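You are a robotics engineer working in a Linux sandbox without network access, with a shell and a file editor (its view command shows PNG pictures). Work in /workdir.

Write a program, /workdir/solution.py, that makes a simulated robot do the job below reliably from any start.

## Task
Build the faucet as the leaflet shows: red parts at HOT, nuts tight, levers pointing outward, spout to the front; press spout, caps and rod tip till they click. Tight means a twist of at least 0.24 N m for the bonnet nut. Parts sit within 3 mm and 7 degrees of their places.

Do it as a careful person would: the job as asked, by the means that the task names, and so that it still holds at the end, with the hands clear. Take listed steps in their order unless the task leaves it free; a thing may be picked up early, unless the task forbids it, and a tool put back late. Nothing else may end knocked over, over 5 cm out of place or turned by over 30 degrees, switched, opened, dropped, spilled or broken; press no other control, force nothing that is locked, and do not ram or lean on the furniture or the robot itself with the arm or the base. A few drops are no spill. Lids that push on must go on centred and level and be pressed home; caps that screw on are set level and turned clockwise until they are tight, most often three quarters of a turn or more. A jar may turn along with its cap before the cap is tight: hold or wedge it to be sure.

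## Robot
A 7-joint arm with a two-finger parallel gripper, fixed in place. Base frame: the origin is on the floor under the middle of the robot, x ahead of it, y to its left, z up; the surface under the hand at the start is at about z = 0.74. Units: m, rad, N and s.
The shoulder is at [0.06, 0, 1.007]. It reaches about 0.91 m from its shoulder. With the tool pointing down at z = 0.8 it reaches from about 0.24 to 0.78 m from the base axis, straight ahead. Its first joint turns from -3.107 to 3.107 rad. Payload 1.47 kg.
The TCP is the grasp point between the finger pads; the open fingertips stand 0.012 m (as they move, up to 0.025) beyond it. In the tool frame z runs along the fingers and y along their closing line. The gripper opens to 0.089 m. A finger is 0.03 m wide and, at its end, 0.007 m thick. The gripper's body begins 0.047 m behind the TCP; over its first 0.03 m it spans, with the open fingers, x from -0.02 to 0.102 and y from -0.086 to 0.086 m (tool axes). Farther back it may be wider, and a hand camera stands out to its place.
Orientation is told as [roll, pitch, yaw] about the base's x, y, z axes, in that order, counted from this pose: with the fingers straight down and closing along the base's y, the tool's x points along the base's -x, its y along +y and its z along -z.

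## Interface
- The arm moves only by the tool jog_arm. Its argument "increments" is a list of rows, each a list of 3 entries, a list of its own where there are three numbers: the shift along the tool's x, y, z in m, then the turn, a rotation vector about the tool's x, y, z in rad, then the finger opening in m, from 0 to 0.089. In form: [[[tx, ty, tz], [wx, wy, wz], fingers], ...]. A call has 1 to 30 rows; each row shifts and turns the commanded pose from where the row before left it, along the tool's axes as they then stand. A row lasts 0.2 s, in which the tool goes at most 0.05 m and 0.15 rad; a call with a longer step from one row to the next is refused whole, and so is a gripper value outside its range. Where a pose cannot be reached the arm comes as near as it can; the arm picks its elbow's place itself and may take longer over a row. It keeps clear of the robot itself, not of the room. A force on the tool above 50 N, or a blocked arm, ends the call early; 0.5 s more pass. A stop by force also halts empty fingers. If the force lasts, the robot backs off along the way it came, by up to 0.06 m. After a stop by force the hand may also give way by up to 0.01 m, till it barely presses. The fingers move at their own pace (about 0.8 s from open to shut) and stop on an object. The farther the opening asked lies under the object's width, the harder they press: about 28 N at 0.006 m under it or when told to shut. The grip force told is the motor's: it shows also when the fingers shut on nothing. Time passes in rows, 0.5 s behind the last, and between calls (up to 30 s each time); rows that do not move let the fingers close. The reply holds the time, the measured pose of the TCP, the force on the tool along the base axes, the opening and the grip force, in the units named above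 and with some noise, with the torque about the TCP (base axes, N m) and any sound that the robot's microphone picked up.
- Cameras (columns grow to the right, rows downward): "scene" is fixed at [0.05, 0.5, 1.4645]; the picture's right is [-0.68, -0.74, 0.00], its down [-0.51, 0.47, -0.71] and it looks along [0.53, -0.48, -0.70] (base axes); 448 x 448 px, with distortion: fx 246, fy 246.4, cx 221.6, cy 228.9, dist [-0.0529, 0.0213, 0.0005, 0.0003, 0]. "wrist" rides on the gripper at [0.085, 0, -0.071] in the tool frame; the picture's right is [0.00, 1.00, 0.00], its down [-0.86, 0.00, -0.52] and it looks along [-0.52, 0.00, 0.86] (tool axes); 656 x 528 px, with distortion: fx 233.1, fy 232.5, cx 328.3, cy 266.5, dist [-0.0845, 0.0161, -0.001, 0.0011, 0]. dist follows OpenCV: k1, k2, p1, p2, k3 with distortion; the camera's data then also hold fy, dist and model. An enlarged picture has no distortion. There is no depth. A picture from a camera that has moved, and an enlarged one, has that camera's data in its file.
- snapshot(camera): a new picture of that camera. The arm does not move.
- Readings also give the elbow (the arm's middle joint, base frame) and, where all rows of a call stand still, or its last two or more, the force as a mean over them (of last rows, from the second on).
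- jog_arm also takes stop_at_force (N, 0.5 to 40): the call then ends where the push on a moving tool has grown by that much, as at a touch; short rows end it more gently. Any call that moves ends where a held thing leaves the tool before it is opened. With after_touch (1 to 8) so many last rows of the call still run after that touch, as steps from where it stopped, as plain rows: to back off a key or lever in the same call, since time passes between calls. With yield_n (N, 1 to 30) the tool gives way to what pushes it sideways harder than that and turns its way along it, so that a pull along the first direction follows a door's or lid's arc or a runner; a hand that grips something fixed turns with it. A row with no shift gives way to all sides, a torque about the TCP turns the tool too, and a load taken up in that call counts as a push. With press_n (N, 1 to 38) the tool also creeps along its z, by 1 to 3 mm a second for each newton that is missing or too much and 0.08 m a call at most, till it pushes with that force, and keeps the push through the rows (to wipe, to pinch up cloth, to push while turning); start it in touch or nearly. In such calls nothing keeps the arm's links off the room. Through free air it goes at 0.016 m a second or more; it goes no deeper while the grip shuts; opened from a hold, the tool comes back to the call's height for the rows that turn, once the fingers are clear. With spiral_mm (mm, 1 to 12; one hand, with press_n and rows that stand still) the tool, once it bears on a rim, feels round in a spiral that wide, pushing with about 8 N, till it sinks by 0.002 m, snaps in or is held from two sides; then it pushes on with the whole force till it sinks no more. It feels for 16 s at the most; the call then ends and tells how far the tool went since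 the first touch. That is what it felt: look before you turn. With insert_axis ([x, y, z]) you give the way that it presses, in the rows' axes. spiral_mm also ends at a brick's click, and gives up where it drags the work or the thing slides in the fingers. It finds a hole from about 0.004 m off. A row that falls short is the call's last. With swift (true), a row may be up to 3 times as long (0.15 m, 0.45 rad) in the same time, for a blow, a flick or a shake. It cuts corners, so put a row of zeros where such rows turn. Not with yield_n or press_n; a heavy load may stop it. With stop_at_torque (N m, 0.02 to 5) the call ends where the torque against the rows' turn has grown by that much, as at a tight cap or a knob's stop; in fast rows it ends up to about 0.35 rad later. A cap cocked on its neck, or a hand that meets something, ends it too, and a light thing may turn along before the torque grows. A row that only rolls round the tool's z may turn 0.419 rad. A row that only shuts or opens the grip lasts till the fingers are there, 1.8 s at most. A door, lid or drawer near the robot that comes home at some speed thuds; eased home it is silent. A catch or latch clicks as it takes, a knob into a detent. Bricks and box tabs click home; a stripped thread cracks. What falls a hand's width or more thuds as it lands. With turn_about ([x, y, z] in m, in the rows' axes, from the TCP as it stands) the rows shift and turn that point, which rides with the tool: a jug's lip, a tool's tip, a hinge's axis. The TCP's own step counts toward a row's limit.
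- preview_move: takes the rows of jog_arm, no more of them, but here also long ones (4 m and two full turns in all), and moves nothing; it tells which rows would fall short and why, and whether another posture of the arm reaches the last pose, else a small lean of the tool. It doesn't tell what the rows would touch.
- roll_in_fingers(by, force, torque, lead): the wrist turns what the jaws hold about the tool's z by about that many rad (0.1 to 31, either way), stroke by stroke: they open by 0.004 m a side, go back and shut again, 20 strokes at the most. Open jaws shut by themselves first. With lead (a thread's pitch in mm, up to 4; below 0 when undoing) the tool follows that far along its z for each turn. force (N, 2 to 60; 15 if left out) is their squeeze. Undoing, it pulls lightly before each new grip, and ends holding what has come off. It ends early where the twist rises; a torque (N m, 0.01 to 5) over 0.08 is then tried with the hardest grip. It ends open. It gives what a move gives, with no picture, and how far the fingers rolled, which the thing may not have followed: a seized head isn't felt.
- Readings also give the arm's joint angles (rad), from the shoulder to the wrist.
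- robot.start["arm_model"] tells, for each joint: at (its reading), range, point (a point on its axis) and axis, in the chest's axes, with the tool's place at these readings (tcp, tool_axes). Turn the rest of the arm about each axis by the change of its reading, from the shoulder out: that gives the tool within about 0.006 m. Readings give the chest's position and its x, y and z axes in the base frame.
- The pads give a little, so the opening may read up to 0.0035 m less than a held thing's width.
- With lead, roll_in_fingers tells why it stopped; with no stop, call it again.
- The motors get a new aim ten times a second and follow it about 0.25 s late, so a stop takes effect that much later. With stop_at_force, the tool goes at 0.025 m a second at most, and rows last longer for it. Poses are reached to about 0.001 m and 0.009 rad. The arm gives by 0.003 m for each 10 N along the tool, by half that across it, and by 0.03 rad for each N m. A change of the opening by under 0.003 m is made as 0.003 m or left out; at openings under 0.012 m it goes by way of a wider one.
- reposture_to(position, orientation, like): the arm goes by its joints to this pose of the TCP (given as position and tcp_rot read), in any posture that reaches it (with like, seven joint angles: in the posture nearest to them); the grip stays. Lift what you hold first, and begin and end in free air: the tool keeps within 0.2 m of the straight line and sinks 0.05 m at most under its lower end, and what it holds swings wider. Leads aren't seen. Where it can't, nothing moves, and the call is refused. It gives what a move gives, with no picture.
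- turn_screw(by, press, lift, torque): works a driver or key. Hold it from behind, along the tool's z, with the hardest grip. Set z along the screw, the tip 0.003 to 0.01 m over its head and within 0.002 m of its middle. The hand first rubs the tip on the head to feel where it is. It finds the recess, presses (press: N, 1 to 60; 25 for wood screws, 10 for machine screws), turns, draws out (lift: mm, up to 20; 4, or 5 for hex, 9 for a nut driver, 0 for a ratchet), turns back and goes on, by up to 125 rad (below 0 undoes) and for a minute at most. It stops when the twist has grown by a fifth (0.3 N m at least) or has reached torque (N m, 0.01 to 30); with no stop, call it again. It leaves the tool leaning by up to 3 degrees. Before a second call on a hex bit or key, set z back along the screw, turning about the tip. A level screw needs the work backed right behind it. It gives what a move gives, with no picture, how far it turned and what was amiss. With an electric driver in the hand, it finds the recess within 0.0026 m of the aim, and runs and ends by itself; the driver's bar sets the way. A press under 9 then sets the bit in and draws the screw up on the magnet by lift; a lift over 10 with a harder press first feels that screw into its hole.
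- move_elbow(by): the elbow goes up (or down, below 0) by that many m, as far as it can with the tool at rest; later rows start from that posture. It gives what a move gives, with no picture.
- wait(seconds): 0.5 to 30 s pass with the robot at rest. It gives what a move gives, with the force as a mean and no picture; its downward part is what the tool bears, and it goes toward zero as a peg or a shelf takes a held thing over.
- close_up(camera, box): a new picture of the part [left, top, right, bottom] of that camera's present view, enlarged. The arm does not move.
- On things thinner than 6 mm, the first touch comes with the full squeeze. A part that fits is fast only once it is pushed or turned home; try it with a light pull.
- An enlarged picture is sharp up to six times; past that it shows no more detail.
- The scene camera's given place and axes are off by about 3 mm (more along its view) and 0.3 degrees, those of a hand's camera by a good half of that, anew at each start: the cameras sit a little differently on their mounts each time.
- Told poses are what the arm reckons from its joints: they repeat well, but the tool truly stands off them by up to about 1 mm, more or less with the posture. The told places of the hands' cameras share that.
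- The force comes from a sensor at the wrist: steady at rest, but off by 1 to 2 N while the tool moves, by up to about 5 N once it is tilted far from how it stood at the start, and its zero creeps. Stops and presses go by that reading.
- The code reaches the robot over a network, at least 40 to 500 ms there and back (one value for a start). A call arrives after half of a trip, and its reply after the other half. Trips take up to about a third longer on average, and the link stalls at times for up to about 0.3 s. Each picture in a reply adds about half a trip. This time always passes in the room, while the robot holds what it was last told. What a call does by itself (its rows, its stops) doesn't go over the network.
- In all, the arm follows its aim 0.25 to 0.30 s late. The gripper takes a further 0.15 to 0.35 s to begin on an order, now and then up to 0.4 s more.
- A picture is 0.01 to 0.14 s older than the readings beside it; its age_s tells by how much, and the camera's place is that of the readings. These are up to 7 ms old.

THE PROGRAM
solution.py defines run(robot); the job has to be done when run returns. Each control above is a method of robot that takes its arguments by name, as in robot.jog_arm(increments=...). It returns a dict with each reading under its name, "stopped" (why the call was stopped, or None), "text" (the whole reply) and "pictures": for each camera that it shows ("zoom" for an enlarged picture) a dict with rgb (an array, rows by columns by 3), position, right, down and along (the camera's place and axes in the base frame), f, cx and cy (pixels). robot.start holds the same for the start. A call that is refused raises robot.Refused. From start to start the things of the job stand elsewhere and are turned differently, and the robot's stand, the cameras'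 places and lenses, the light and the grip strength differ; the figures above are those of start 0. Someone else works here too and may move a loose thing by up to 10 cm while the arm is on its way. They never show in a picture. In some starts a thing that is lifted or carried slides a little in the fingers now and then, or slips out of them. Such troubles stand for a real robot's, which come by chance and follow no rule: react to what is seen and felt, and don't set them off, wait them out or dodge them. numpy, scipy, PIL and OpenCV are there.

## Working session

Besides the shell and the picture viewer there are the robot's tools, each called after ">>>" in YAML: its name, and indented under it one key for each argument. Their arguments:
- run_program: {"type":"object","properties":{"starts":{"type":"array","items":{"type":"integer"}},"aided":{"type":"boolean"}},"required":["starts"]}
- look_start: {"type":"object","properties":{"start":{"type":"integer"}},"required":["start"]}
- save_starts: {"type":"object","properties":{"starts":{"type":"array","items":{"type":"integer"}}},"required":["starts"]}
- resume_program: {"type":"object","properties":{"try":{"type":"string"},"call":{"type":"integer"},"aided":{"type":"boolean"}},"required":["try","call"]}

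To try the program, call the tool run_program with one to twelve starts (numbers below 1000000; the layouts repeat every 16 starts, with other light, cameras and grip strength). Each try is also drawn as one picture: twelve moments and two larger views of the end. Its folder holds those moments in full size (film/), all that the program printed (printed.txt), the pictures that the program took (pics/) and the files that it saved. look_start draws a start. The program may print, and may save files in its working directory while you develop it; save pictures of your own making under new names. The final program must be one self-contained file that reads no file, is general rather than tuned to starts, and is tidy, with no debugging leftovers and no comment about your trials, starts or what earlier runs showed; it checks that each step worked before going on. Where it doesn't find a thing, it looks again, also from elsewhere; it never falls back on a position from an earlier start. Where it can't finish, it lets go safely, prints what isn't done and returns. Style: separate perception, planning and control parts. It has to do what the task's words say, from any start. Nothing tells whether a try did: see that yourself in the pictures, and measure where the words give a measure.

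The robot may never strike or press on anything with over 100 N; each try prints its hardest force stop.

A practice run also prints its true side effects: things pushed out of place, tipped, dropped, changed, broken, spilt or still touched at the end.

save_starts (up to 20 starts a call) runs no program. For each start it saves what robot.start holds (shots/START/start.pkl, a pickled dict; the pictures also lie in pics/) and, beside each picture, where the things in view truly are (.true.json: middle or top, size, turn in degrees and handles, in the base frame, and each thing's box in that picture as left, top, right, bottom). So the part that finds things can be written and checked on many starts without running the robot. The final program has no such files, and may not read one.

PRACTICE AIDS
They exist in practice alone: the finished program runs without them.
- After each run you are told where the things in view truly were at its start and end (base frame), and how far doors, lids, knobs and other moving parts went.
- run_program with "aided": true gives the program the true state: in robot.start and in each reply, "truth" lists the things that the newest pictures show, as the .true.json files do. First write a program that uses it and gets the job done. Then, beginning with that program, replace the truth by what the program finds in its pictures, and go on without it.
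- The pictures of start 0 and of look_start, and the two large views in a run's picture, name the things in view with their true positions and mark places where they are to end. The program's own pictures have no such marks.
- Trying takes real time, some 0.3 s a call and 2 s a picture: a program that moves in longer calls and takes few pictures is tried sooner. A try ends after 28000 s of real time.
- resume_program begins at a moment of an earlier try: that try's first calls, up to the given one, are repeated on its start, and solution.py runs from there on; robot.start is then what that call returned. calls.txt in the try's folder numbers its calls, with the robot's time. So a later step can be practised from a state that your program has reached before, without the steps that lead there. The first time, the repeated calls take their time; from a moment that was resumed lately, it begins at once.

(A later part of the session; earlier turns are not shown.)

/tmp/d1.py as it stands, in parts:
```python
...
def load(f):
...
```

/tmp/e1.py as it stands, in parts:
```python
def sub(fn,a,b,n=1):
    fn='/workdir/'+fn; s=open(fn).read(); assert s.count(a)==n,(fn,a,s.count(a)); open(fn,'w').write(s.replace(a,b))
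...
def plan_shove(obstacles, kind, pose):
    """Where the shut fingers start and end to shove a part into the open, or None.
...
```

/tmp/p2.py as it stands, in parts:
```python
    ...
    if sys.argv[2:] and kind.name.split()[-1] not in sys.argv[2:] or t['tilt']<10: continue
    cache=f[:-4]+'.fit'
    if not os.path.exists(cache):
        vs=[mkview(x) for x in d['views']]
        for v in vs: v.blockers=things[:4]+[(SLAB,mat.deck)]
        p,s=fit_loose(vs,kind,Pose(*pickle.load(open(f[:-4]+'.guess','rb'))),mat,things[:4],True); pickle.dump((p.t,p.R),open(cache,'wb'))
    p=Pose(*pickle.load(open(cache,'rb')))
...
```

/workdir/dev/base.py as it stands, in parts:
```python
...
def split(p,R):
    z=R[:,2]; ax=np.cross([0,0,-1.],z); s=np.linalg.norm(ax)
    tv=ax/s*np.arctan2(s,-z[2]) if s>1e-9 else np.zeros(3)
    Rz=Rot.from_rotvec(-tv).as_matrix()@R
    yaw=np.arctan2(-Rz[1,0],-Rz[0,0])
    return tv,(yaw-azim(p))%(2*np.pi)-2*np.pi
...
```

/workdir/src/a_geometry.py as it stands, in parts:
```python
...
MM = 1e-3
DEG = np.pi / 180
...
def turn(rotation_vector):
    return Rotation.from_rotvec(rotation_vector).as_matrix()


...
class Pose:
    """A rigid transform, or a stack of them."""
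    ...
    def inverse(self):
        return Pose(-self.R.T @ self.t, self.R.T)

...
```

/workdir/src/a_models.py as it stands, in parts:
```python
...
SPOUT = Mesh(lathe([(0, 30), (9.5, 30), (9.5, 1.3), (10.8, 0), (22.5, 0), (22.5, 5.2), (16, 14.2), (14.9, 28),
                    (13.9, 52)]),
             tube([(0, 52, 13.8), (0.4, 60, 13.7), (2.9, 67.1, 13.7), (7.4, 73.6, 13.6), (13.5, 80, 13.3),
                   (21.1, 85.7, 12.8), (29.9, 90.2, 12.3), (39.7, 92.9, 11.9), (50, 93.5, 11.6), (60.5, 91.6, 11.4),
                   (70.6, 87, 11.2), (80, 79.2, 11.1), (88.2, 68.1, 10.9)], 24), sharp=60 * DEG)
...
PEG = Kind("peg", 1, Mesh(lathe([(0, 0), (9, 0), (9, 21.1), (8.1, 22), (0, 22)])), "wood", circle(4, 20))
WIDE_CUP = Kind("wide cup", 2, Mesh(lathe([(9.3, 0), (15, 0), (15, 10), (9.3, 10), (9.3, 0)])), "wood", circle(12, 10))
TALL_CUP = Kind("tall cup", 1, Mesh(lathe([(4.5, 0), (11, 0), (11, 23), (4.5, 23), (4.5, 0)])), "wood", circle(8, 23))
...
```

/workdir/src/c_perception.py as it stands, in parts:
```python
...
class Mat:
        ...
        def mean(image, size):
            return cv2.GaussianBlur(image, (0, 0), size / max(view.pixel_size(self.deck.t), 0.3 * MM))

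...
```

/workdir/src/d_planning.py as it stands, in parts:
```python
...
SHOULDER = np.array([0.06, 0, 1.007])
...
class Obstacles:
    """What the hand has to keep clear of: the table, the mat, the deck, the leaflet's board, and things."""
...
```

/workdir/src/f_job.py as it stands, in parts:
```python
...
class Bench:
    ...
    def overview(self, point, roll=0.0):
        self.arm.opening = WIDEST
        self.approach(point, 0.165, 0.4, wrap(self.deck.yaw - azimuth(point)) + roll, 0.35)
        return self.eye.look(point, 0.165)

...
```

```bash
cd /workdir && sed -n 301,600p src/f_job.py
```

```text
        """Carries the part to beside and above the best of the seats, from where the camera sees both.
        Returns that seat and the opening to let go with."""
        obstacles = self.bench.obstacles(self.part)
        for _ in range(4):
            held, plan = self.held, plan_seat(obstacles, self.kind, self.held.inverse(), seats)
            if plan is None:
                break
            seat, hand = plan[0], plan[0] @ held.inverse()
            aside = -0.035 * unit((hand.R[:, 0] + hand.R[:, 1] * (self.kind.mesh is LEVER) * 0.5) * [1, 1, 0])
            hover = max(entry + 0.02, obstacles.top_along(seat.t, seat.t + aside, 0.028) - seat.t[2] + 0.01)
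            goal = hand.shifted(aside + Z * hover)
            if np.linalg.norm(goal.t - self.arm.aim.t) > 0.09 or self.part.pose.t[2] < seat.t[2] + hover - 0.01:
                self.bench.go(goal, self.part, held)
            else:
                self.arm.move(goal)
            self.look_in_hand()
            if np.linalg.norm(self.held.t - held.t) < 2.5 * MM and np.trace(self.held.R.T @ held.R) > 2.995:
                return plan
        raise Trouble(f"the {self.kind.name} is held badly")

    def insert(self, seats, mesh, pose, slack=4 * MM):
        """Lowers the part onto or into a post, to within `slack` of a seat. Returns the opening to let go with."""
        arm, part = self.arm, self.part
        entry = pose(mesh.vertices)[:, 2].max() - seats[0].t[2]
        for nudges in (self.NUDGES[:7], self.NUDGES):
            seat, opening = self.carry(seats, entry)
            seen, score = fit_nearby(self.bench.see(mesh, pose, margin=0.004), mesh, pose)
            seat = seat.shifted((seen(mesh.centre) - pose(mesh.centre)) * [1, 1, 0] * (score > 0.35))
            above = seat.shifted(Z * (part.pose.t[2] - seat.t[2])) @ self.held.inverse()
            arm.move(above)
            height, across = entry, upright([0, 0, 0], np.arctan2(*above.R[1::-1, 0]))
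            for x, y, twist in nudges:
                if twist and not self.kind.sides:
                    continue
                hand = seat.shifted(across([x * MM, y * MM, 0])).turned(Z * twist * DEG) @ self.held.inverse()
                arm.settle(hand.shifted(Z * (height + 3 * MM)), self.held.t)
                arm.feel(hand.shifted(-Z * 2 * MM), step=2.5 * MM if height > 0.02 else 1.5 * MM)
                part.pose = arm.pose @ self.held
                height = part.pose.t[2] - seat.t[2]
                if height < slack:
                    return opening
                arm.move(arm.aim.shifted(Z * 3 * MM))
            arm.move(above, step=0.01)
            part.pose = arm.pose @ self.held
        raise Trouble(f"the {self.kind.name} does not go down")

    def let_go(self, opening):
        self.arm.set_fingers(opening)
        self.arm.move(self.arm.aim.shifted(-self.arm.aim.axis * 0.045), step=0.015)

    def rests(self):
        """Poses in which the part can be left for a while: on or in its holder, or on a free spot of the mat."""
        kind, holder, spot = self.kind, self.free_holder(), free_spot(self.bench.obstacles(self.part))
        rests = [pose.shifted(spot) for pose in attitudes(kind, [tilt for tilt in kind.falls if tilt < 100])[::2]]
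        for yaw in np.arange(0, 360, 15 if kind.sides else 360) * DEG if holder or not kind.holder else ():
            rests.append(upright(holder.pose.t if holder else spot - turn(Z * yaw) @ kind.mesh.centre * [1, 1, 0], yaw))
        return rests

    def free_holder(self):
        """A holder for this part in which no other part stands, or None."""
        others = [part.pose.t for part in self.bench.parts if part.kind.holder and part is not self.part]
        return next((holder for holder in self.bench.loose(self.kind.holder)
                     if all(np.linalg.norm(holder.pose.t - at) > 0.012 for at in others)), None)

    def put_down(self, rests):
        """Leaves the held part in the best of the rests."""
        bench, arm, holder = self.bench, self.arm, self.free_holder()
        plan = plan_seat(bench.obstacles(self.part), self.kind, self.held.inverse(), rests)
        if plan is None:
            raise Trouble(f"there is no place to put the {self.kind.name} down")
        rests = [rest for rest in rests if abs(rest.tilt - plan[0].tilt) < 0.01]
        if holder and plan[0].tilt < 0.1:
            self.let_go(self.insert(rests, holder.kind.mesh, holder.pose))
        else:
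            rest, opening = self.carry(rests, 0.0)
            self.set_down((rest @ self.held.inverse()).shifted(Z * 0.012), opening)

    def set_down(self, hand, opening):
        """Lowers the hand from a pose until it or the part touches the mat, and lets go."""
        self.arm.settle(hand)
        self.arm.feel(hand.shifted(-Z * 0.04), force=2.5)
        self.part.pose = self.bench.mat.rest(self.kind.mesh, self.arm.pose @ self.held)
        self.bench.toppled.add(self.kind)
        self.let_go(opening)

    def give_up(self):
        """Gets the part out of the hand without dropping it: at a rest, or else just as it sits in the fingers."""
        bench, arm = self.bench, self.arm
        arm.rise(0.04)
        with suppress(Trouble):
            self.put_down(releases(self.kind, self.rests()))
        if arm.holding:
            hang = max(self.held(self.kind.mesh.vertices)[:, 2].max(), fingertips(arm.width))
            hand = hand_pose(free_spot(bench.obstacles(self.part)) + Z * (hang + 0.02))
            bench.go(hand, self.part, self.held)
            self.set_down(hand, arm.width + 12 * MM)

    def shove(self):
        """Shoves a part that the fingers cannot get around."""
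        bench, arm = self.bench, self.arm
        plan = plan_shove(bench.obstacles(self.part), self.kind, self.part.pose)
        if plan is None:
            raise Trouble(f"the hand cannot get at the {self.kind.name}")
        start, end = plan
        arm.opening = 0.0
        bench.go(start.shifted(Z * 0.05))
        arm.settle(start.shifted(Z * 0.03))
        if arm.feel(start, step=3 * MM):
            arm.feel(end, step=3 * MM)
            self.part.pose = self.part.pose.shifted(0.8 * (arm.pose.t - start.t))
        bench.toppled.add(self.kind)
        arm.rise(0.05)

    def take_for(self, seats, located=False):
        """Takes the part in a grip that suits the seats, putting it down in between where that is needed."""
        bench, part = self.bench, self.part
        for _ in range(6):
            if not located and not bench.locate(part):
                raise Trouble(f"the {self.kind.name} is not where it was")
            obstacles, located = bench.obstacles(part), False
            transfer = plan_transfer(obstacles, self.kind, part.pose, seats, bench.shunned)
            if transfer:
                return self.take(transfer)
            if self.free_holder():
                bench.locate(self.free_holder())
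            transfer = plan_detour(obstacles, self.kind, part.pose, seats, self.rests())
            if transfer:
                self.take(transfer)
                self.put_down(transfer.seats)
            else:
                self.shove()
        raise Trouble(f"the {self.kind.name} does not come to lie well")


class Fitter:
    """Carries out one step of the leaflet."""

    def __init__(self, bench, step):
        self.bench, self.arm, self.step, self.kind = bench, bench.arm, step, KINDS[step.kind]
        foot = bench.deck @ FITTINGS[step.fitting][1]
        self.seats = [foot @ upright([0, 0, step.height * MM], heading * DEG) for heading in step.headings]
        stems = [(part.kind.mesh, part.pose) for part in bench.parts
                 if part.seated and part.kind.mesh in (CARTRIDGE, ROD) and np.linalg.norm(part.pose.t - foot.t) < 0.03]
        self.post = stems[0] if stems else (FITTINGS[step.fitting][0], foot)
        self.handler, self.placed, self.askew, self.clicks = None, False, False, 0

    @property
    def part(self):
        return self.handler.part

    def nearest_seat(self):
        return max(self.seats, key=lambda seat: np.trace(seat.R.T @ self.part.pose.R))

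    def clicked(self):
        return self.arm.clicks > self.clicks

    def place(self):
        """Brings a part to its seat and lets go of it there."""
        bench, arm = self.bench, self.arm
        if not self.askew:
            bench.look_for(self.kind)
            if not bench.loose(self.kind):
                raise Trouble(f"the {self.kind.name} is nowhere to be seen")
            self.handler = Handler(bench, min(bench.loose(self.kind), key=lambda part: np.linalg.norm(
                part.centre - self.seats[0].t) + part.pose.tilt))
        self.handler.take_for(self.seats, located=self.askew)
        self.clicks = arm.clicks
        opening = self.handler.insert(self.seats, *self.post, slack=0.48 * self.step.catches * MM)
        if self.step.finish in ("push", "press"):
            arm.press(12 if self.step.finish == "push" else 42, self.clicked)
        self.handler.let_go(opening)
        self.part.pose, self.placed = self.nearest_seat(), True

    def screw(self):
        """Screws the nut down until it is tight."""
        arm, kind = self.arm, self.kind
        hand = hand_pose(self.part.pose.t + Z * (kind.band[0] * MM + fingertips(kind.width * MM)))
        arm.opening = (kind.width + 14) * MM
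        self.bench.go(hand.shifted(Z * 0.045))
        arm.settle(hand.shifted(Z * 0.02))
        if not arm.feel(hand, step=3 * MM):
            raise Trouble("something is in the way at the nut")
        arm.settle(hand)
        tight = arm.screw(pitch=1.5, torque=0.35)
        self.handler.let_go(arm.opening)
        if not tight:
            raise Trouble("the nut does not come tight")

    def push(self):
        """Presses the part home with the shut fingertips."""
        arm, points = self.arm, self.kind.mesh.surface
        top = points[np.hypot(*points[:, :2].T) < 4 * MM, 2].max()
        hand = hand_pose(self.part.pose.t + Z * (top + fingertips(0)))
        self.bench.go(hand.shifted(Z * 0.04))
        arm.set_fingers(0)
        arm.settle(hand.shifted(Z * 5 * MM))
        arm.feel(hand.shifted(-Z * 4 * MM), force=3)
        arm.press(42, self.clicked)
        arm.move(hand.shifted(Z * 0.03))
        if not self.clicked():
            raise Trouble(f"the {self.kind.name} does not click")

    def sits(self, pose, low, high):
        """Whether a pose is on the seat's axis, level and rightly turned, and between two heights over it in mm."""
        off = self.nearest_seat().inverse() @ pose
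        turned = bool(self.kind.sides) and abs(off.yaw) > 6 * DEG
        return np.hypot(*off.t[:2]) < 2.5 * MM and low < off.t[2] / MM < high and off.tilt < 6.5 * DEG and not turned

    def check(self):
        """Looks whether the part is home: from where the hand is and, if in doubt, from two more sides."""
        mesh, sinks = self.kind.mesh, self.step.sinks
        home = self.nearest_seat().shifted(-Z * sinks * MM)
        self.arm.set_fingers(0.06)
        views = [self.bench.see(mesh, home)]
        for doubt in (False, True):
            views += self.bench.close_views(mesh, home) if doubt else []
            shifts = np.arange(-2, 12, 0.4)[:, None] * Z * MM
            pose = search([view.coarse(home.t, 0.4 * MM) for view in views], mesh, [home], shifts)[0][1]
            pose, score = refine(views, mesh, pose, [0.4 * MM, 0.4 * MM, 3 * MM, 0.03, 0.03, 0.05])
            if score > 0.5 and self.sits(pose, -sinks - 2.2, -sinks + 2.2):
                self.part.pose, self.part.seated = home.turned(Z * (home.inverse() @ pose).yaw), True
                return
        raise Trouble(f"the {self.kind.name} does not sit right")

    def free_hand(self):
        if self.arm.holding:
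            self.handler.give_up()
        else:
            self.arm.back_off()

    def recover(self):
        """Frees the hand after trouble, and finds out where things are now."""
        bench = self.bench
        self.free_hand()
        self.placed = self.askew = False
        if self.handler and self.handler.held:
            bench.toppled.add(self.kind)
            seat = self.nearest_seat()
            pose, score = fit_on_post(bench.close_views(self.kind.mesh, seat.shifted(Z * 0.01)), self.kind, seat)
            if score > 0.55:
                self.part.pose = pose
                self.placed = self.sits(pose, -self.step.sinks - 2, 2)
                self.askew = not self.placed
                return
        self.handler = None
        bench.take_stock()

    def run(self):
        self.bench.shunned = []
        for attempt in range(7):
            try:
                if attempt:
                    self.recover()
                if not self.placed:
                    self.place()
                if self.step.finish == "screw":
                    self.screw()
                if self.step.finish in ("push", "press") and not self.clicked():
                    self.push()
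                return self.check()
            except Trouble as trouble:
                print(f"{self.step}: {trouble}")
        self.free_hand()
        raise Trouble(f"{self.step} failed again and again")


def run(robot):
    bench, steps = Bench(robot), leaflet("left", "right")
    try:
        bench.find_deck()
        bench.calibrate()
        bench.take_stock()
        steps = leaflet(*bench.valves)
        while steps:
            Fitter(bench, steps[0]).run()
            steps.pop(0)
        print("The faucet is built.")
    except Trouble as trouble:
        print(f"Stopped: {trouble}. Not done: {', '.join(map(str, steps))}.")
    bench.arm.rise(0.1)
```

```bash
cd /workdir && cat /tmp/d1.py | head -40; sed -i 's/cache=f\[:-4\]/cf=f[:-4]/; s/os.path.exists(cache)/os.path.exists(cf)/; s/open(cache,/open(cf,/g' /tmp/p2.py && cat dev/mkd.sh dev/mk3.sh /tmp/ed.py; (timeout 550 python3 /tmp/p2.py 0 > /tmp/p2_0.txt 2>&1 & timeout 550 python3 /tmp/p2.py 1 > /tmp/p2_1.txt 2>&1; wait); cat /tmp/p2_0.txt /tmp/p2_1.txt
```

```text
exec(open('/workdir/dev/lib.py').read())
# survey stage on the overview of each drop; other parts are masked by their true boxes (as spheres/meshes)
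def truething(t):
    for key,k in (('cartridge','red cartridge'),('bell','bell'),('lever','lever'),('ring','ring'),('lift rod','rod'),('nut','nut'),('cap','red cap'),('spout','spout'),('rod tip','tip')):
        if key in t['name']: return KINDS[k]
def load(f):
    d=pickle.load(open(f,'rb')); mat=firstmat(os.path.dirname(f)); kind=KINDS[d['kind']]; t=d['true']
    things=[(m,mat.deck@p) for m,p in FITTINGS.values()]
    H={k.name:k for k in (PEG,WIDE_CUP,TALL_CUP)}|KINDS
    for n,tt,R in d['things']:
        k=H[n]; pose=Pose(tt,R); c=pose(k.mesh.centre)
        o=min([x for x in d['truth'] if truething(x)],key=lambda x:np.linalg.norm(x['centre']-c))
        if o['tilt']>45 and np.linalg.norm(o['centre']-c)<0.01:
            r=k.mesh.radius/MM*0.8; things.append((Mesh(lathe([(0,0),(r,0),(r,1),(0,1)])),Pose(c)))
        else: things.append((k.mesh,pose))
    return d,mat,kind,t,things
if __name__=='__main__':
  for f in sorted(glob.glob('/workdir/runs/029_start*/o*_drop.pkl'))[int(sys.argv[1])::2]:
    d,mat,kind,t,things=load(f)
    if sys.argv[2:] and kind.name.split()[-1] not in sys.argv[2:]: continue
    v=mkview(d['over']); t0=time.time(); c=np.array(t['centre'])
    P=[p for lying in (False,True) if kind.falls or not lying for p in find_parts([v],kind,mat,d['spot']+disc(0.16,5*MM),things,lying)]
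    P=[p for p in sorted(P,key=lambda p:-p.score) if not p.overlaps(things[:4])]
    good=[k for k,p in enumerate(P) if np.linalg.norm(p.centre-c)<0.012]
    bad=max([p.score for p in P if np.linalg.norm(p.centre-c)>0.03],default=0)
    g=P[good[0]] if good else None
    print(f[23:-9],kind.name.split()[-1],t['tilt'],'z',round((c[2]-.749)/MM),'|',*( [f'rank {good[0]} s={g.score:.2f} tilt {g.pose.tilt/DEG:.0f} err {np.linalg.norm(g.centre-c)/MM:.1f}'] if g else ['NONE']),f'bad {bad:.2f} {time.time()-t0:.0f}s',flush=True)
cd /workdir; cat src/[a-y]*.py > solution.py; cat >> solution.py; cat dev/debug.py >> solution.py; python3 -m pyflakes solution.py 2>/dev/null | grep -v redefinition; python3 -c "import runpy; runpy.run_path('solution.py')"
cd /workdir; cat src/[a-y]*.py > solution.py; cat >> solution.py
def sub(fn,a,b,n=1):
    fn='/workdir/'+fn; s=open(fn).read(); assert s.count(a)==n,(fn,a,s.count(a)); open(fn,'w').write(s.replace(a,b))
G='src/a_geometry.py'; M='src/a_models.py'; V='src/b_vision.py'; P='src/c_perception.py'; S='src/c_search.py'; L='src/d_planning.py'; C='src/e_control.py'; J='src/f_job.py'; D='dev/debug.py'
0/o007 cartridge 90 SEAT c=6.2 lean 37>56 4s
0/o019 bell 121 rest89+0 c=2.4 lean 20>11 20s | SEAT c=3.1 lean 66>24 0s
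0/o032 cap 180 rest89+12 c=5.8 lean 59>34 8s | SEAT c=3.4 lean 66>24 0s
0/o038 tip 90 SEAT c=4.7 lean 22>68 2s
1/o011 cartridge 90 SEAT c=5.0 lean 34>56 0s
1/o023 bell 122 rest89+0 c=2.4 lean 22>11 20s | SEAT c=2.9 lean 66>24 0s
1/o043 tip 90 SEAT c=5.5 lean 34>56 2s
11/o009 cartridge 90 NONE shove=True 4s
11/o021 bell 121 rest89+0 c=2.3 lean 20>11 14s | SEAT c=3.0 lean 66>24 0s
11/o034 cap 180 rest89+12 c=5.7 lean 56>34 4s | SEAT c=3.5 lean 66>24 0s
11/o040 tip 90 SEAT c=4.9 lean 33>56 0s
13/o008 cartridge 90 SEAT c=4.3 lean 56>33 0s
13/o020 bell 122 rest89+0 c=2.4 lean 21>11 74s | SEAT c=3.2 lean 58>33 0s
13/o026 lever 90 NONE shove=True 14s
2/o011 cartridge 90 rest0+0 c=3.6 lean 61>33 6s | SEAT c=0.1 lean 0>0 0s
2/o017 nut 180 rest89+0 c=4.7 lean 57>34 36s | SEAT c=3.0 lean 66>24 0s
2/o023 bell 90 SEAT c=3.1 lean 66>24 0s
2/o029 lever 178 SEAT c=0.2 lean 2>0 0s
3/o012 cartridge 90 SEAT c=5.5 lean 35>56 0s
3/o018 nut 180 rest89+0 c=4.7 lean 57>34 34s | SEAT c=3.0 lean 66>24 0s
3/o024 bell 180 rest89+0 c=3.7 lean 56>34 31s | SEAT c=3.0 lean 66>24 0s
3/o032 cap 180 rest89+12 c=5.8 lean 56>34 20s | SEAT c=3.5 lean 66>24 0s
3/o038 rod 90 rest89+0 c=2.9 lean 1>0 16s | SEAT c=6.0 lean 22>67 1s
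0/o010 cartridge 84 SEAT c=6.2 lean 32>56 4s
0/o016 nut 180 rest89+0 c=4.8 lean 57>34 12s | SEAT c=2.9 lean 66>24 0s
0/o022 bell 121 rest89+0 c=2.6 lean 18>22 24s | SEAT c=3.1 lean 66>24 0s
0/o029 cap 180 rest89+12 c=5.8 lean 56>34 10s | SEAT c=3.4 lean 66>24 0s
0/o035 rod 90 SEAT c=5.1 lean 43>45 40s
1/o008 ring 27 SEAT c=0.4 lean 27>0 1s
1/o014 cartridge 63 SEAT c=5.7 lean 8>56 4s
1/o020 nut 180 rest89+0 c=4.8 lean 57>34 7s | SEAT c=2.9 lean 66>24 0s
1/o028 lever 90 NONE shove=True 6s
1/o034 cap 90 SEAT c=4.8 lean 22>67 1s
1/o040 rod 90 rest89+0 c=2.9 lean 4>0 17s | SEAT c=6.0 lean 22>67 2s
11/o006 ring 21 SEAT c=0.4 lean 21>0 0s
11/o012 cartridge 90 NONE shove=True 6s
11/o024 bell 121 rest89+0 c=2.4 lean 22>11 18s | SEAT c=3.0 lean 66>24 0s
11/o031 cap 91 NONE shove=False 16s
11/o037 rod 90 NONE shove=True 25s
13/o011 cartridge 90 SEAT c=5.4 lean 34>56 0s
13/o017 nut 180 rest89+0 c=4.6 lean 57>34 48s | SEAT c=3.4 lean 58>33 0s
13/o023 bell 180 rest89+0 c=3.8 lean 56>34 56s | SEAT c=3.2 lean 58>33 0s
13/o029 lever 90 NONE shove=True 9s
13/o037 rod 90 rest89+0 c=2.9 lean 1>0 22s | SEAT c=5.8 lean 22>67 0s
2/o008 cartridge 90 SEAT c=4.6 lean 33>56 3s
```

```bash
cd /workdir && cat dev/lib.py | head -60; cat dev/spout_only.py; cat > /tmp/p3.py <<'E'
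exec(open('/tmp/p2.py').read().split("if __name__")[0])
for n in ('11/o031','11/o009','11/o037','11/o012'):
    f=f'/workdir/runs/029_start{n}_drop.pkl'
    d,mat,kind,t,things=load(f)
    p=Pose(*pickle.load(open(f[:-4]+'.fit','rb')))
    print(n,kind.name,p(kind.mesh.centre).round(3),mat.deck.inverse()(p(kind.mesh.centre)).round(3),mat.frame.inverse()(p(kind.mesh.centre)).round(3),mat.half, np.linalg.norm((p.t-SHOULDER)[:2]))
    keep=things[:4]+[x for x in things[4:] if x[0] in (SPOUT,WIDE_CUP.mesh,TALL_CUP.mesh,PEG.mesh)]
    print([ (np.linalg.norm((q(m.centre)-p.t)[:2])/MM).round() for m,q in keep])
E
python3 /tmp/p3.py
```

```text
import glob,pickle,json,sys,os,time
for _f in sorted(glob.glob('/workdir/src/[a-y]*.py')): exec(compile(open(_f).read(),_f,'exec'))
np.set_printoptions(suppress=True,linewidth=160)
def pngpic(fn):
    z=json.load(open(fn[:-4]+'.json')); z['rgb']=cv2.imread(fn)[...,::-1].copy(); return z
def truth(s):
    T={}
    for c in ('scene','wrist'):
        for t in json.load(open(f'/workdir/shots/{s%16}/pics/000_{c}.true.json'))['things']: T[(t['name'],tuple(t['centre']))]=t
    return list(T.values())
def overlay(v,items,s=1.0,gamma=0.75,n=400):
    im=(255*(v.rgb[...,::-1]/255.)**gamma).astype(np.uint8).copy()
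    im=cv2.resize(im,None,fx=s,fy=s,interpolation=cv2.INTER_AREA)
    for mesh,pose in items:
        _,px,_=v.outline(mesh,pose,n)
        for p in px: cv2.circle(im,tuple(int(round(c*16)) for c in (p+.5)*s-.5),10,(255,0,255),-1,cv2.LINE_AA,4)
    return im
def sheet(ims,cols,fn='/tmp/a.png'):
    h=max(i.shape[0] for i in ims); w=max(i.shape[1] for i in ims)
    W=np.zeros((h*((len(ims)+cols-1)//cols),w*cols,3),np.uint8)
    for k,i in enumerate(ims): W[k//cols*h:k//cols*h+i.shape[0],k%cols*w:k%cols*w+i.shape[1]]=i
    cv2.imwrite(fn,W)
def truedeck(s):
    T=truth(s); c=[np.array(t['centre']) for t in T if 'cartridge' in t['name']]
    yaw=[t['yaw'] for t in T if 'cartridge' in t['name']][0]+90
    return upright(np.r_[((c[0]+c[1])/2)[:2],.749],yaw*DEG)@Pose([-.05,0,0])
def loadsurvey(fn):
    d=pickle.load(open(fn,'rb'))
    vs=[View(rgb,f,c,Pose(t,R)) for rgb,f,c,t,R,ht,hR in d['views']]
    return vs,Pose(*d['deck']),Mat(Pose(*d['mat'][:2]),*d['mat'][2:])
def firstmat(run):
    f=sorted(glob.glob(run+'/o*_survey.pkl'))[0]; vs,deck,mat=loadsurvey(f)
    mat.deck=deck; mat.bare_deck=max(vs,key=lambda v:v.shows(deck(SLAB.surface)).sum()); return mat
def mkview(x): return View(x[0],x[1],x[2],Pose(*x[3:5]))
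_leaflet = leaflet
def leaflet(hot, cold):
    return [s for s in _leaflet(hot, cold) if s.kind in ("spout", "rod", "tip") or (s.kind, s.fitting) == ("ring", "stub")]Traceback (most recent call last):
  File "/tmp/p3.py", line 1, in <module>
    exec(open('/tmp/p2.py').read().split("if __name__")[0])
    ~~~~^^^^^^^^^^^^^^^^^^^^^^^^^^^^^^^^^^^^^^^^^^^^^^^^^^^
  File "<string>", line 1
    exec(open('/tmp/d1.py').read().split('
                                         ^
SyntaxError: unterminated string literal (detected at line 1)
```

```bash
cd /workdir && sed -i "s/split(\"if __name__\")/split(\"\\\\nif __name__\")/" /tmp/p3.py && python3 /tmp/p3.py
```

```text
11/o031 red cap [0.387 0.441 0.758] [-0.059  0.129  0.009] [-0.     0.129  0.009] [0.165 0.39 ] 0.5557638865938686
[np.float64(59.0), np.float64(237.0), np.float64(140.0), np.float64(157.0), np.float64(181.0), np.float64(474.0), np.float64(469.0), np.float64(345.0), np.float64(125.0)]
11/o009 red cartridge [0.156 0.492 0.758] [-0.187  0.328  0.008] [-0.128  0.328  0.008] [0.165 0.39 ] 0.529570152446866
[np.float64(268.0), np.float64(451.0), np.float64(357.0), np.float64(374.0), np.float64(236.0), np.float64(106.0), np.float64(664.0), np.float64(666.0), np.float64(560.0)]
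11/o037 rod [0.645 0.186 0.751] [-0.057 -0.233  0.002] [ 0.002 -0.233  0.002] [0.165 0.39 ] 0.639911193804627
[np.float64(383.0), np.float64(183.0), np.float64(282.0), np.float64(291.0), np.float64(92.0), np.float64(68.0), np.float64(127.0), np.float64(489.0), np.float64(587.0)]
11/o012 blue cartridge [0.467 0.317 0.758] [-0.091 -0.016  0.009] [-0.032 -0.016  0.009] [0.165 0.39 ] 0.5286305382895994
[np.float64(113.0), np.float64(140.0), np.float64(77.0), np.float64(113.0), np.float64(295.0), np.float64(359.0), np.float64(356.0), np.float64(250.0), np.float64(222.0)]
```

```bash
cd /workdir && cat /tmp/ed.py - > /tmp/e1.py <<'E'
sub(J,'''            with suppress(FellShort):
                views.append(self.overview(frame([x * (depth * 0.6 + reach / 2), y * (length * 0.82 + reach), 0]), roll))
''','''            middle = frame([x * (depth * 0.6 + reach / 2), y * (length * 0.82 + reach), 0])
            with suppress(FellShort):
                views.append(self.overview(middle, roll))
''')
sub(L,'''    for angle in np.arange(0, 360, 15) * DEG:
        way = turn(Z * angle) @ X
        ahead = (points - aim)[abs((points - aim) @ np.cross(Z, way)) < 0.016] @ way
        spot = np.r_[(aim + way * (ahead.min() - 0.011))[:2], height]
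''','''    for angle, aside in itertools.product(np.arange(0, 360, 15) * DEG, (0, 0.007, -0.007, 0.012, -0.012)):
        way, left, _ = turn(Z * angle).T
        ahead = (points - aim)[abs((points - aim) @ left - aside) < 0.016] @ way
        spot = np.r_[(aim + left * aside + way * (ahead.min() - 0.011))[:2], height]
''')
sub(L,'''plans.append((np.min(room) + np.mean(room), start, end))''','''plans.append((np.min(room) + np.mean(room) - abs(aside), start, end))''')
E
python3 /tmp/e1.py && cat >> /tmp/p3.py <<'E'
    o=Obstacles(mat,mat.deck,keep); t0=time.time(); s=plan_shove(o,kind,p); print('shove',s and [mat.deck.inverse()(h.t).round(3) for h in s],time.time()-t0)
E
python3 /tmp/p3.py; sh dev/mkd.sh < dev/spout_only.py; awk 'length>120' src/*.py
```

```text
11/o031 red cap [0.387 0.441 0.758] [-0.059  0.129  0.009] [-0.     0.129  0.009] [0.165 0.39 ] 0.5557638865938686
[np.float64(59.0), np.float64(237.0), np.float64(140.0), np.float64(157.0), np.float64(181.0), np.float64(474.0), np.float64(469.0), np.float64(345.0), np.float64(125.0)]
shove [array([-0.071,  0.109,  0.037]), array([-0.071,  0.139,  0.037])] 0.25775909423828125
11/o009 red cartridge [0.156 0.492 0.758] [-0.187  0.328  0.008] [-0.128  0.328  0.008] [0.165 0.39 ] 0.529570152446866
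[np.float64(268.0), np.float64(451.0), np.float64(357.0), np.float64(374.0), np.float64(236.0), np.float64(106.0), np.float64(664.0), np.float64(666.0), np.float64(560.0)]
shove [array([-0.233,  0.337,  0.036]), array([-0.204,  0.329,  0.036])] 0.7517712116241455
11/o037 rod [0.645 0.186 0.751] [-0.057 -0.233  0.002] [ 0.002 -0.233  0.002] [0.165 0.39 ] 0.639911193804627
[np.float64(383.0), np.float64(183.0), np.float64(282.0), np.float64(291.0), np.float64(92.0), np.float64(68.0), np.float64(127.0), np.float64(489.0), np.float64(587.0)]
shove [array([-0.079, -0.216,  0.028]), array([-0.053, -0.201,  0.028])] 1.2340004444122314
11/o012 blue cartridge [0.467 0.317 0.758] [-0.091 -0.016  0.009] [-0.032 -0.016  0.009] [0.165 0.39 ] 0.5286305382895994
[np.float64(113.0), np.float64(140.0), np.float64(77.0), np.float64(113.0), np.float64(295.0), np.float64(359.0), np.float64(356.0), np.float64(250.0), np.float64(222.0)]
shove [array([-0.076, -0.037,  0.036]), array([-0.106, -0.037,  0.036])] 1.0059473514556885
```

>>> run_program:
  starts: [5,6,7,9,12]
  aided: true

```text
start 5: the program ran to its end; ended at 281 s after 166 calls; force stops 0; side effects: none; picture: runs/030_start5/film.png
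truly, at the start (base frame, m): red cartridge middle [0.661, 0.322, 0.785], turned -45.0 degrees; chrome bell cover middle [0.718, 0.182, 0.771], turned 82.0 degrees; faucet lever middle [0.548, 0.152, 0.757], turned -45.0 degrees; blue cartridge middle [0.378, 0.605, 0.785], turned -45.0 degrees; chrome bell cover middle [0.277, 0.757, 0.771], turned 90.0 degrees; faucet lever middle [0.209, 0.492, 0.757], turned 135.0 degrees; black base ring middle [0.165, 0.641, 0.754], turned -144.0 degrees; black base ring middle [0.297, 0.417, 0.754], turned -31.0 degrees; black base ring middle [0.465, 0.262, 0.754], turned 100.0 degrees; drain lift rod middle [0.233, 0.615, 0.794], turned -45.0 degrees; bonnet nut middle [0.714, 0.269, 0.758], turned -45.0 degrees; red index cap middle [0.665, 0.372, 0.755], turned 147.0 degrees; bonnet nut middle [0.322, 0.672, 0.758], turned 132.0 degrees; blue index cap middle [0.212, 0.423, 0.755], turned -38.0 degrees; faucet spout middle [0.63, 0.109, 0.765], turned -37.0 degrees; brass rod tip middle [0.416, 0.317, 0.757], turned -124.0 degrees
truly, at the end (base frame, m): red cartridge middle [0.661, 0.322, 0.785], turned -45.0 degrees; chrome bell cover middle [0.718, 0.182, 0.771], turned 82.0 degrees; faucet lever middle [0.548, 0.152, 0.757], turned -45.0 degrees; blue cartridge middle [0.378, 0.605, 0.785], turned -45.0 degrees; chrome bell cover middle [0.277, 0.757, 0.771], turned 90.0 degrees; faucet lever middle [0.209, 0.492, 0.757], turned 135.0 degrees; black base ring middle [0.165, 0.641, 0.754], turned -144.0 degrees; black base ring middle [0.297, 0.417, 0.754], turned -31.0 degrees; black base ring middle [0.485, 0.428, 0.774], turned 117.0 degrees; drain lift rod middle [0.511, 0.454, 0.814], turned -74.0 degrees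; bonnet nut middle [0.714, 0.269, 0.758], turned -45.0 degrees; red index cap middle [0.665, 0.372, 0.755], turned 147.0 degrees; bonnet nut middle [0.322, 0.672, 0.758], turned 132.0 degrees; faucet spout middle [0.456, 0.399, 0.834], turned -45.0 degrees; brass rod tip middle [0.511, 0.454, 0.862], turned -125.0 degrees; faucet deck middle [0.484, 0.428, 0.777], turned -45.0 degrees
The faucet is built.

start 6: the program ran to its end; ended at 290 s after 166 calls; force stops 0; side effects: none; picture: runs/030_start6/film.png
truly, at the start (base frame, m): red cartridge middle [0.626, 0.287, 0.785], turned -45.0 degrees; chrome bell cover middle [0.752, 0.074, 0.762], turned 150.0 degrees; faucet lever middle [0.513, 0.117, 0.757], turned -45.0 degrees; blue cartridge middle [0.343, 0.569, 0.785], turned -45.0 degrees; chrome bell cover middle [0.193, 0.656, 0.771], turned -4.0 degrees; faucet lever middle [0.157, 0.444, 0.757], turned -154.0 degrees; black base ring middle [0.083, 0.469, 0.754], turned 36.0 degrees; black base ring middle [0.292, 0.394, 0.754], turned 152.0 degrees; black base ring middle [0.464, 0.199, 0.754], turned 59.0 degrees; drain lift rod middle [0.198, 0.58, 0.794], turned -45.0 degrees; bonnet nut middle [0.679, 0.234, 0.758], turned -45.0 degrees; red index cap middle [0.334, 0.246, 0.755], turned 116.0 degrees; bonnet nut middle [0.29, 0.622, 0.758], turned -45.0 degrees; blue index cap middle [0.058, 0.523, 0.755], turned 131.0 degrees; faucet spout middle [0.59, 0.088, 0.765], turned -65.0 degrees; brass rod tip middle [0.415, 0.292, 0.757], turned 75.0 degrees
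truly, at the end (base frame, m): red cartridge middle [0.626, 0.287, 0.785], turned -45.0 degrees; chrome bell cover middle [0.752, 0.074, 0.762], turned 150.0 degrees; faucet lever middle [0.513, 0.117, 0.757], turned -45.0 degrees; black base ring middle [0.45, 0.392, 0.774], turned 137.0 degrees; black base ring middle [0.464, 0.199, 0.754], turned 59.0 degrees; drain lift rod middle [0.475, 0.418, 0.814], turned -72.0 degrees; bonnet nut middle [0.679, 0.234, 0.758], turned -45.0 degrees; red index cap middle [0.334, 0.246, 0.755], turned 116.0 degrees; bonnet nut middle [0.29, 0.622, 0.758], turned -45.0 degrees; faucet spout middle [0.421, 0.364, 0.834], turned -44.0 degrees; brass rod tip middle [0.475, 0.418, 0.862], turned 82.0 degrees; faucet deck middle [0.449, 0.393, 0.777], turned -45.0 degrees; faucet parts board middle [0.406, 0.35, 0.756], turned -45.0 degrees; faucet leaflet middle [0.596, 0.607, 0.873], turned -41.0 degrees
The faucet is built.

start 7: the program ran to its end; ended at 392 s after 189 calls; force stops 0; side effects: none; picture: runs/030_start7/film.png
truly, at the start (base frame, m): red cartridge middle [0.661, 0.251, 0.785], turned -45.0 degrees; chrome bell cover middle [0.667, 0.15, 0.771], turned -87.0 degrees; faucet lever middle [0.548, 0.081, 0.757], turned -45.0 degrees; blue cartridge middle [0.378, 0.534, 0.785], turned -45.0 degrees; chrome bell cover middle [0.255, 0.697, 0.768], turned -62.0 degrees; faucet lever middle [0.23, 0.418, 0.757], turned 86.0 degrees; black base ring middle [0.257, 0.257, 0.752], turned -9.0 degrees; black base ring middle [0.339, 0.368, 0.754], turned 123.0 degrees; black base ring middle [0.484, 0.131, 0.754], turned 148.0 degrees; drain lift rod middle [0.233, 0.544, 0.794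], turned -45.0 degrees; bonnet nut middle [0.714, 0.198, 0.758], turned -45.0 degrees; red index cap middle [0.521, 0.186, 0.755], turned -108.0 degrees; bonnet nut middle [0.325, 0.587, 0.758], turned -45.0 degrees; blue index cap middle [0.107, 0.543, 0.751], turned 149.0 degrees; faucet spout middle [0.639, 0.079, 0.765], turned -107.0 degrees; brass rod tip middle [0.456, 0.276, 0.757], turned 12.0 degrees
truly, at the end (base frame, m): red cartridge middle [0.661, 0.251, 0.785], turned -45.0 degrees; chrome bell cover middle [0.667, 0.15, 0.771], turned -87.0 degrees; faucet lever middle [0.548, 0.081, 0.757], turned -45.0 degrees; blue cartridge middle [0.378, 0.534, 0.785], turned -45.0 degrees; chrome bell cover middle [0.255, 0.698, 0.768], turned -62.0 degrees; faucet lever middle [0.23, 0.418, 0.757], turned 86.0 degrees; black base ring middle [0.256, 0.256, 0.752], turned -9.0 degrees; black base ring middle [0.485, 0.357, 0.774], turned 118.0 degrees; black base ring middle [0.484, 0.131, 0.754], turned 148.0 degrees; drain lift rod middle [0.511, 0.383, 0.814], turned -74.0 degrees; bonnet nut middle [0.714, 0.198, 0.758], turned -45.0 degrees; red index cap middle [0.521, 0.186, 0.755], turned -108.0 degrees; bonnet nut middle [0.325, 0.587, 0.758], turned -45.0 degrees; blue index cap middle [0.107, 0.544, 0.75], turned 152.0 degrees; faucet spout middle [0.454, 0.33, 0.834], turned -48.0 degrees; brass rod tip middle [0.511, 0.383, 0.862], turned 23.0 degrees
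tip (guide): the tip has moved
The faucet is built.

start 9: the program ran to its end; ended at 372 s after 193 calls; force stops 0; side effects: none; picture: runs/030_start9/film.png
truly, at the start (base frame, m): red cartridge middle [0.626, 0.286, 0.785], turned -45.0 degrees; chrome bell cover middle [0.757, 0.136, 0.77], turned -148.0 degrees; faucet lever middle [0.513, 0.117, 0.757], turned -45.0 degrees; blue cartridge middle [0.343, 0.569, 0.785], turned -45.0 degrees; chrome bell cover middle [0.11, 0.602, 0.771], turned 153.0 degrees; faucet lever middle [0.173, 0.456, 0.757], turned 135.0 degrees; black base ring middle [0.008, 0.498, 0.75], turned 82.0 degrees; black base ring middle [0.231, 0.353, 0.754], turned 161.0 degrees; black base ring middle [0.617, 0.352, 0.754], turned -135.0 degrees; drain lift rod middle [0.198, 0.58, 0.794], turned -45.0 degrees; bonnet nut middle [0.679, 0.233, 0.758], turned -45.0 degrees; red index cap middle [0.466, 0.251, 0.755], turned -92.0 degrees; bonnet nut middle [0.29, 0.622, 0.758], turned -45.0 degrees; blue index cap middle [0.226, 0.679, 0.755], turned 34.0 degrees; faucet spout middle [0.627, 0.08, 0.765], turned 48.0 degrees; brass rod tip middle [0.306, 0.384, 0.757], turned -47.0 degrees
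truly, at the end (base frame, m): red cartridge middle [0.626, 0.286, 0.785], turned -45.0 degrees; chrome bell cover middle [0.757, 0.136, 0.77], turned -148.0 degrees; blue cartridge middle [0.343, 0.569, 0.785], turned -45.0 degrees; chrome bell cover middle [0.11, 0.602, 0.771], turned 153.0 degrees; faucet lever middle [0.173, 0.456, 0.757], turned 135.0 degrees; black base ring middle [0.008, 0.498, 0.75], turned 82.0 degrees; black base ring middle [0.231, 0.353, 0.754], turned 161.0 degrees; black base ring middle [0.449, 0.392, 0.774], turned -156.0 degrees; drain lift rod middle [0.476, 0.419, 0.814], turned -77.0 degrees; bonnet nut middle [0.679, 0.233, 0.758], turned -45.0 degrees; red index cap middle [0.466, 0.251, 0.755], turned -92.0 degrees; bonnet nut middle [0.29, 0.622, 0.758], turned -45.0 degrees; blue index cap middle [0.226, 0.679, 0.755], turned 34.0 degrees; faucet spout middle [0.42, 0.364, 0.834], turned -45.0 degrees; brass rod tip middle [0.476, 0.419, 0.862], turned -60.0 degrees; faucet deck middle [0.449, 0.392, 0.777], turned -45.0 degrees
The faucet is built.

start 12: the program ran to its end; ended at 316 s after 163 calls; force stops 0; side effects: none; picture: runs/030_start12/film.png
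truly, at the start (base frame, m): red cartridge middle [0.626, 0.357, 0.785], turned -45.0 degrees; chrome bell cover middle [0.799, 0.211, 0.762], turned 99.0 degrees; faucet lever middle [0.528, 0.199, 0.757], turned 117.0 degrees; blue cartridge middle [0.343, 0.64, 0.785], turned -45.0 degrees; chrome bell cover middle [0.013, 0.601, 0.768], turned -123.0 degrees; faucet lever middle [0.173, 0.527, 0.757], turned 135.0 degrees; black base ring middle [0.114, 0.489, 0.754], turned -35.0 degrees; black base ring middle [0.419, 0.226, 0.754], turned 95.0 degrees; black base ring middle [0.562, 0.28, 0.754], turned -45.0 degrees; drain lift rod middle [0.198, 0.651, 0.794], turned -45.0 degrees; bonnet nut middle [0.684, 0.294, 0.758], turned 58.0 degrees; red index cap middle [0.469, 0.32, 0.755], turned -146.0 degrees; bonnet nut middle [0.29, 0.693, 0.758], turned -45.0 degrees; blue index cap middle [0.111, 0.665, 0.755], turned -48.0 degrees; faucet spout middle [0.608, 0.115, 0.765], turned 50.0 degrees; brass rod tip middle [0.317, 0.34, 0.757], turned 174.0 degrees
truly, at the end (base frame, m): red cartridge middle [0.626, 0.357, 0.785], turned -45.0 degrees; chrome bell cover middle [0.799, 0.211, 0.762], turned 99.0 degrees; faucet lever middle [0.528, 0.199, 0.757], turned 117.0 degrees; chrome bell cover middle [0.013, 0.601, 0.768], turned -124.0 degrees; faucet lever middle [0.173, 0.527, 0.757], turned 135.0 degrees; black base ring middle [0.114, 0.489, 0.754], turned -35.0 degrees; black base ring middle [0.419, 0.226, 0.754], turned 95.0 degrees; black base ring middle [0.448, 0.464, 0.774], turned -34.0 degrees; drain lift rod middle [0.475, 0.49, 0.814], turned -76.0 degrees; bonnet nut middle [0.684, 0.294, 0.758], turned 58.0 degrees; red index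 cap middle [0.469, 0.32, 0.755], turned -146.0 degrees; bonnet nut middle [0.29, 0.693, 0.758], turned -45.0 degrees; blue index cap middle [0.111, 0.665, 0.755], turned -48.0 degrees; faucet spout middle [0.42, 0.435, 0.834], turned -45.0 degrees; brass rod tip middle [0.475, 0.49, 0.862], turned 165.0 degrees; faucet deck middle [0.449, 0.463, 0.777], turned -45.0 degrees
The faucet is built.
```

```bash
cd /workdir && cat dev/brief.py; python3 dev/brief.py 030; sed -n '/STEP spout/,$p' runs/030_start7/log.txt; grep -n -B8 -A12 "tip has moved" runs/030_start7/log.txt | cut -c1-400
```

```text
"""Summarises the logs of a run: only what is out of the ordinary."""
import sys,re,glob
for d in sorted(glob.glob(f'/workdir/runs/{sys.argv[1]}_start*'),key=lambda d:int(d.split('start')[1])):
    if len(sys.argv)>2 and d.split('start')[1] not in sys.argv[2:]: continue
    try: L=open(d+'/log.txt').read().splitlines()
    except FileNotFoundError: continue
    print('==',d.split('/')[-1],L[-1][:40]); step='';touches=0
    for l in L:
        m=re.search(r' s=([\d.]+)',l); sc=float(m.group(1)) if m else 1
        dt=re.search(r'd\(tool\)=\[([^\]]*)\]',l); dt=max(abs(float(x)) for x in dt.group(1).split()) if dt else 0
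        r=re.search(r' r=\[([^\]]*)\]',l); r=max(abs(float(x)) for x in r.group(1).split()) if r else 0
        if 'STEP' in l:
            if touches>3: print('   touches',touches,step)
            step=l.split('STEP ')[1].split(' real')[0]; touches=0
        touches+='touch' in l
        gl=re.search(r'grip-lean (\d+)',l)
        if ('TROUBLE' in l or 'stopped' in l and 'twist' not in l or 'thud' in l or 'no plan' in l or 'on_post' in l or sc<0.5 and 'bell' not in l or sc<0.44 or dt>2.0 or r>3
            or gl and int(gl.group(1))>30): print('  ',step[:14].ljust(14),re.sub(r'\s+',' ',l)[:150])
== 030_start5 [166|281] END real 655s cpu 103s 319MB
   tip (guide)    [103|189] in_hand tip s=0.60 d(tool)=[-0.7 -0.1 2.4] r=[-0.4 0.6 -0.3] err [-0. 0.6 0.7] tilt 1 yaw -124.0
   spout (stub)   [136|229] plan cost 3.73 grip-lean 33 lean 63 roll -0.50 at [13.1 0. 54.1] open 43 (5.1s)
== 030_start6 [166|290] END real 611s cpu 97s 314MB
   spout (stub)   [142|244] plan cost 4.42 grip-lean 45 lean 51 roll -1.01 at [21.2 0. 52. ] open 43 (6.7s)
== 030_start7 [189|392] END real 765s cpu 155s 360MB
   tip (guide)    [105|214] take tip s=0.04 d(tool)=[ 2.8 0.5 -0. ] err [60.6 1.9 0. ] tilt 0 yaw 6.0
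   tip (guide)    [105|214] TROUBLE the tip has moved at [0.453 0.272 0.808] in ['_fit2', 'run', 'place', 'take_for', 'take']
   spout (stub)   [164|339] plan cost 4.27 grip-lean 68 lean 29 roll 1.38 at [-42. 0. 35.1] open 43 (5.0s)
   spout (stub)   [173|366] insert stub s=0.00 d(tool)=[0. 0. 0.] 
== 030_start9 [193|372] END real 723s cpu 127s 315MB
   spout (stub)   [145|270] no plan (5.2s)
   spout (stub)   [149|283] no plan (0.3s)
   spout (stub)   [149|283] no plan (0.4s)
   spout (stub)   [149|283] plan cost 2.52 grip-lean 101 lean 5 roll 0.84 at [-44.6 0. 4.9] open 43 (0.0s)
   spout (stub)   [168|327] plan cost 4.10 grip-lean 33 lean 63 roll 1.17 at [ 8.6 0. 54.1] open 43 (0.1s)
== 030_start12 [163|316] END real 704s cpu 159s 316MB
                  [45|98] locate spout s=0.22 at [-105.3 604.6 739.4] moved [ 5.2 -9.6 -0.6] tilt 1.9 yaw 10 err [-677.1 497.6 27. ] tilt 96 yaw 50.0
   spout (stub)   [137|270] plan cost 3.77 grip-lean 33 lean 63 roll 0.97 at [13.1 0. 54.1] open 43 (4.6s)
[160|331] STEP spout (stub) real 686s
[164|339]   locate spout s=0.71 at [596.   27.6 771.5] moved [ 0.1  0.  -0. ] tilt 96.1 yaw -1 err [-3.5 -0.9 -0. ] tilt 96 yaw -107.0
[164|339]   plan cost 4.27 grip-lean 68 lean 29 roll 1.38 at [-42.    0.   35.1] open 43 (5.0s)
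[166|351]   take spout s=0.77 d(tool)=[-0.7  0.1  0.4] err [-3.4 -1.8 -0. ] tilt 96 yaw -107.0
[169|358]     grip 29.5 of 28.8 F [0.2 0.2 0.3] 27.8N
[172|366]   in_hand spout s=0.53 d(tool)=[ 0.9 -0.3  0. ] r=[-0.5 -1.  -0.9] err [ 3.3  0.8 -3. ] tilt 2 yaw -47.0
[173|366]   insert stub s=0.00 d(tool)=[0. 0. 0.] 
[179|378]     touch [-0.1  0.1  1.3] F [0.7 0.4 2.5]
[183|382]     heard snap F [-1.6, -1.8, 19.6]
[184|384]     pressed 42 rest F [3.  0.9 2.2] z 0.8298
[188|389]   check spout s=0.76 d(tool)=[ 0.   0.4 -0.5] r=[-2.5  0.2  1.3] err [ 3.   1.2 -2.7] tilt 0 yaw -48.0
[189|392] END real 765s cpu 155s 360MB
19-[88|187]   in_hand rod s=0.63 d(tool)=[-0.4  0.   0.4] r=[-0.   0.1  0.1] err [0.5 0.4 1.1] tilt 0 yaw -75.0
20-[89|187]   insert guide s=0.78 d(tool)=[ 0.6  0.4 -0. ] 
21-[95|196]     touch [-0.4 -0.2  2.6] F [0.2 0.  0.4]
22-[99|201]   check rod s=0.78 d(tool)=[-0.1  0.2  0. ] r=[ 0.  -0.3 -0.5] err [-0.9  0.4  0.5] tilt 0 yaw -74.0
23-[99|201] STEP tip (guide) real 408s
24-[103|209]   locate tip s=0.84 at [455.5 276.9 749. ] moved [ 0.1 -0.5 -0.7] tilt 0.4 yaw 4 err [-0.4  0.9  0. ] tilt 0 yaw 12.0
25-[103|209]   plan cost 0.29 grip-lean 0 lean 0 roll 0.34 at [ 6.  0. 27.] open 30 (1.1s)
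26-[105|214]   take tip s=0.04 d(tool)=[ 2.8  0.5 -0. ] err [60.6  1.9  0. ] tilt 0 yaw 6.0
27:[105|214] TROUBLE the tip has moved at [0.453 0.272 0.808] in ['_fit2', 'run', 'place', 'take_for', 'take']
28-[119|235] spot [('nut', 1.13, [50, -274]), ('nut', 1.12, [50, 275]), ('red cartridge', 0.75, [50, -199]), ('blue cartridge', 0.76, [50, 200]), ('red cap', 1.12, [-95, -146]), ('blue cap', 0.86, [-135, 399]), ('ring', 0.99, [-232, 90]), ('ring', 0.92, [-160, -160]), ('lever', 0.91, [-136, 223]), ('lever', 0.84, [-150, -240]), ('tip', 1.05, [-119, 6]), ('spout', 0.54, [-85, -307]), ('bell', 0.83,
29-[123|274]   locate spout s=0.68 at [596.   27.6 771.5] moved [-5.5 -2.2 -1.4] tilt 96.1 yaw -1 err [-3.6 -1.  -0. ] tilt 96 yaw -107.0
30-[127|284]   locate tip s=0.83 at [396.6 277.7 749.7] moved [0.6 0.1 0.7] tilt 0.4 yaw -1 err [-0.4  0.7  0.7] tilt 0 yaw 6.0
31-[127|284]   plan cost 0.03 grip-lean 0 lean 0 roll -0.18 at [ 0.  0. 27.] open 30 (0.0s)
32-[129|288]   take tip s=0.76 d(tool)=[ 0.   0.2 -0. ] err [-0.3  0.5  0.7] tilt 0 yaw 6.0
33-[133|295]     grip 16.1 of 16.0 F [ 0.1 -0.1 -0.5] 28.1N
34-[136|299]   in_hand tip s=0.60 d(tool)=[-0.4  0.1  0.7] r=[-0.2  0.2 -0.1] err [-0.3  0.5  0.2] tilt 1 yaw 22.0
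35-[137|299]   insert rod s=0.74 d(tool)=[ 0.5  0.3 -0. ] 
36-[140|305]     touch [-0.3  0.2  1.7] F [0.1 0.2 0.3]
37-[145|311]     pressed 12 rest F [-0.3 -0.4  2.7] z 0.8828
38-[151|320]     touch [ 0.8 -0.2  3.8] F [ 0.  -0.1  1.3]
39-[156|325]     heard snap F [-0.3, 0.4, 18.9]
```

```bash
cd /workdir && sh dev/mkd.sh </dev/null; rm -rf /tmp/src_v4; cp -r src /tmp/src_v4; df -h /workdir | tail -1; du -sh runs
```

```text
/dev/vda        252G  5.3G   76G   7% /
3.9G	runs
```

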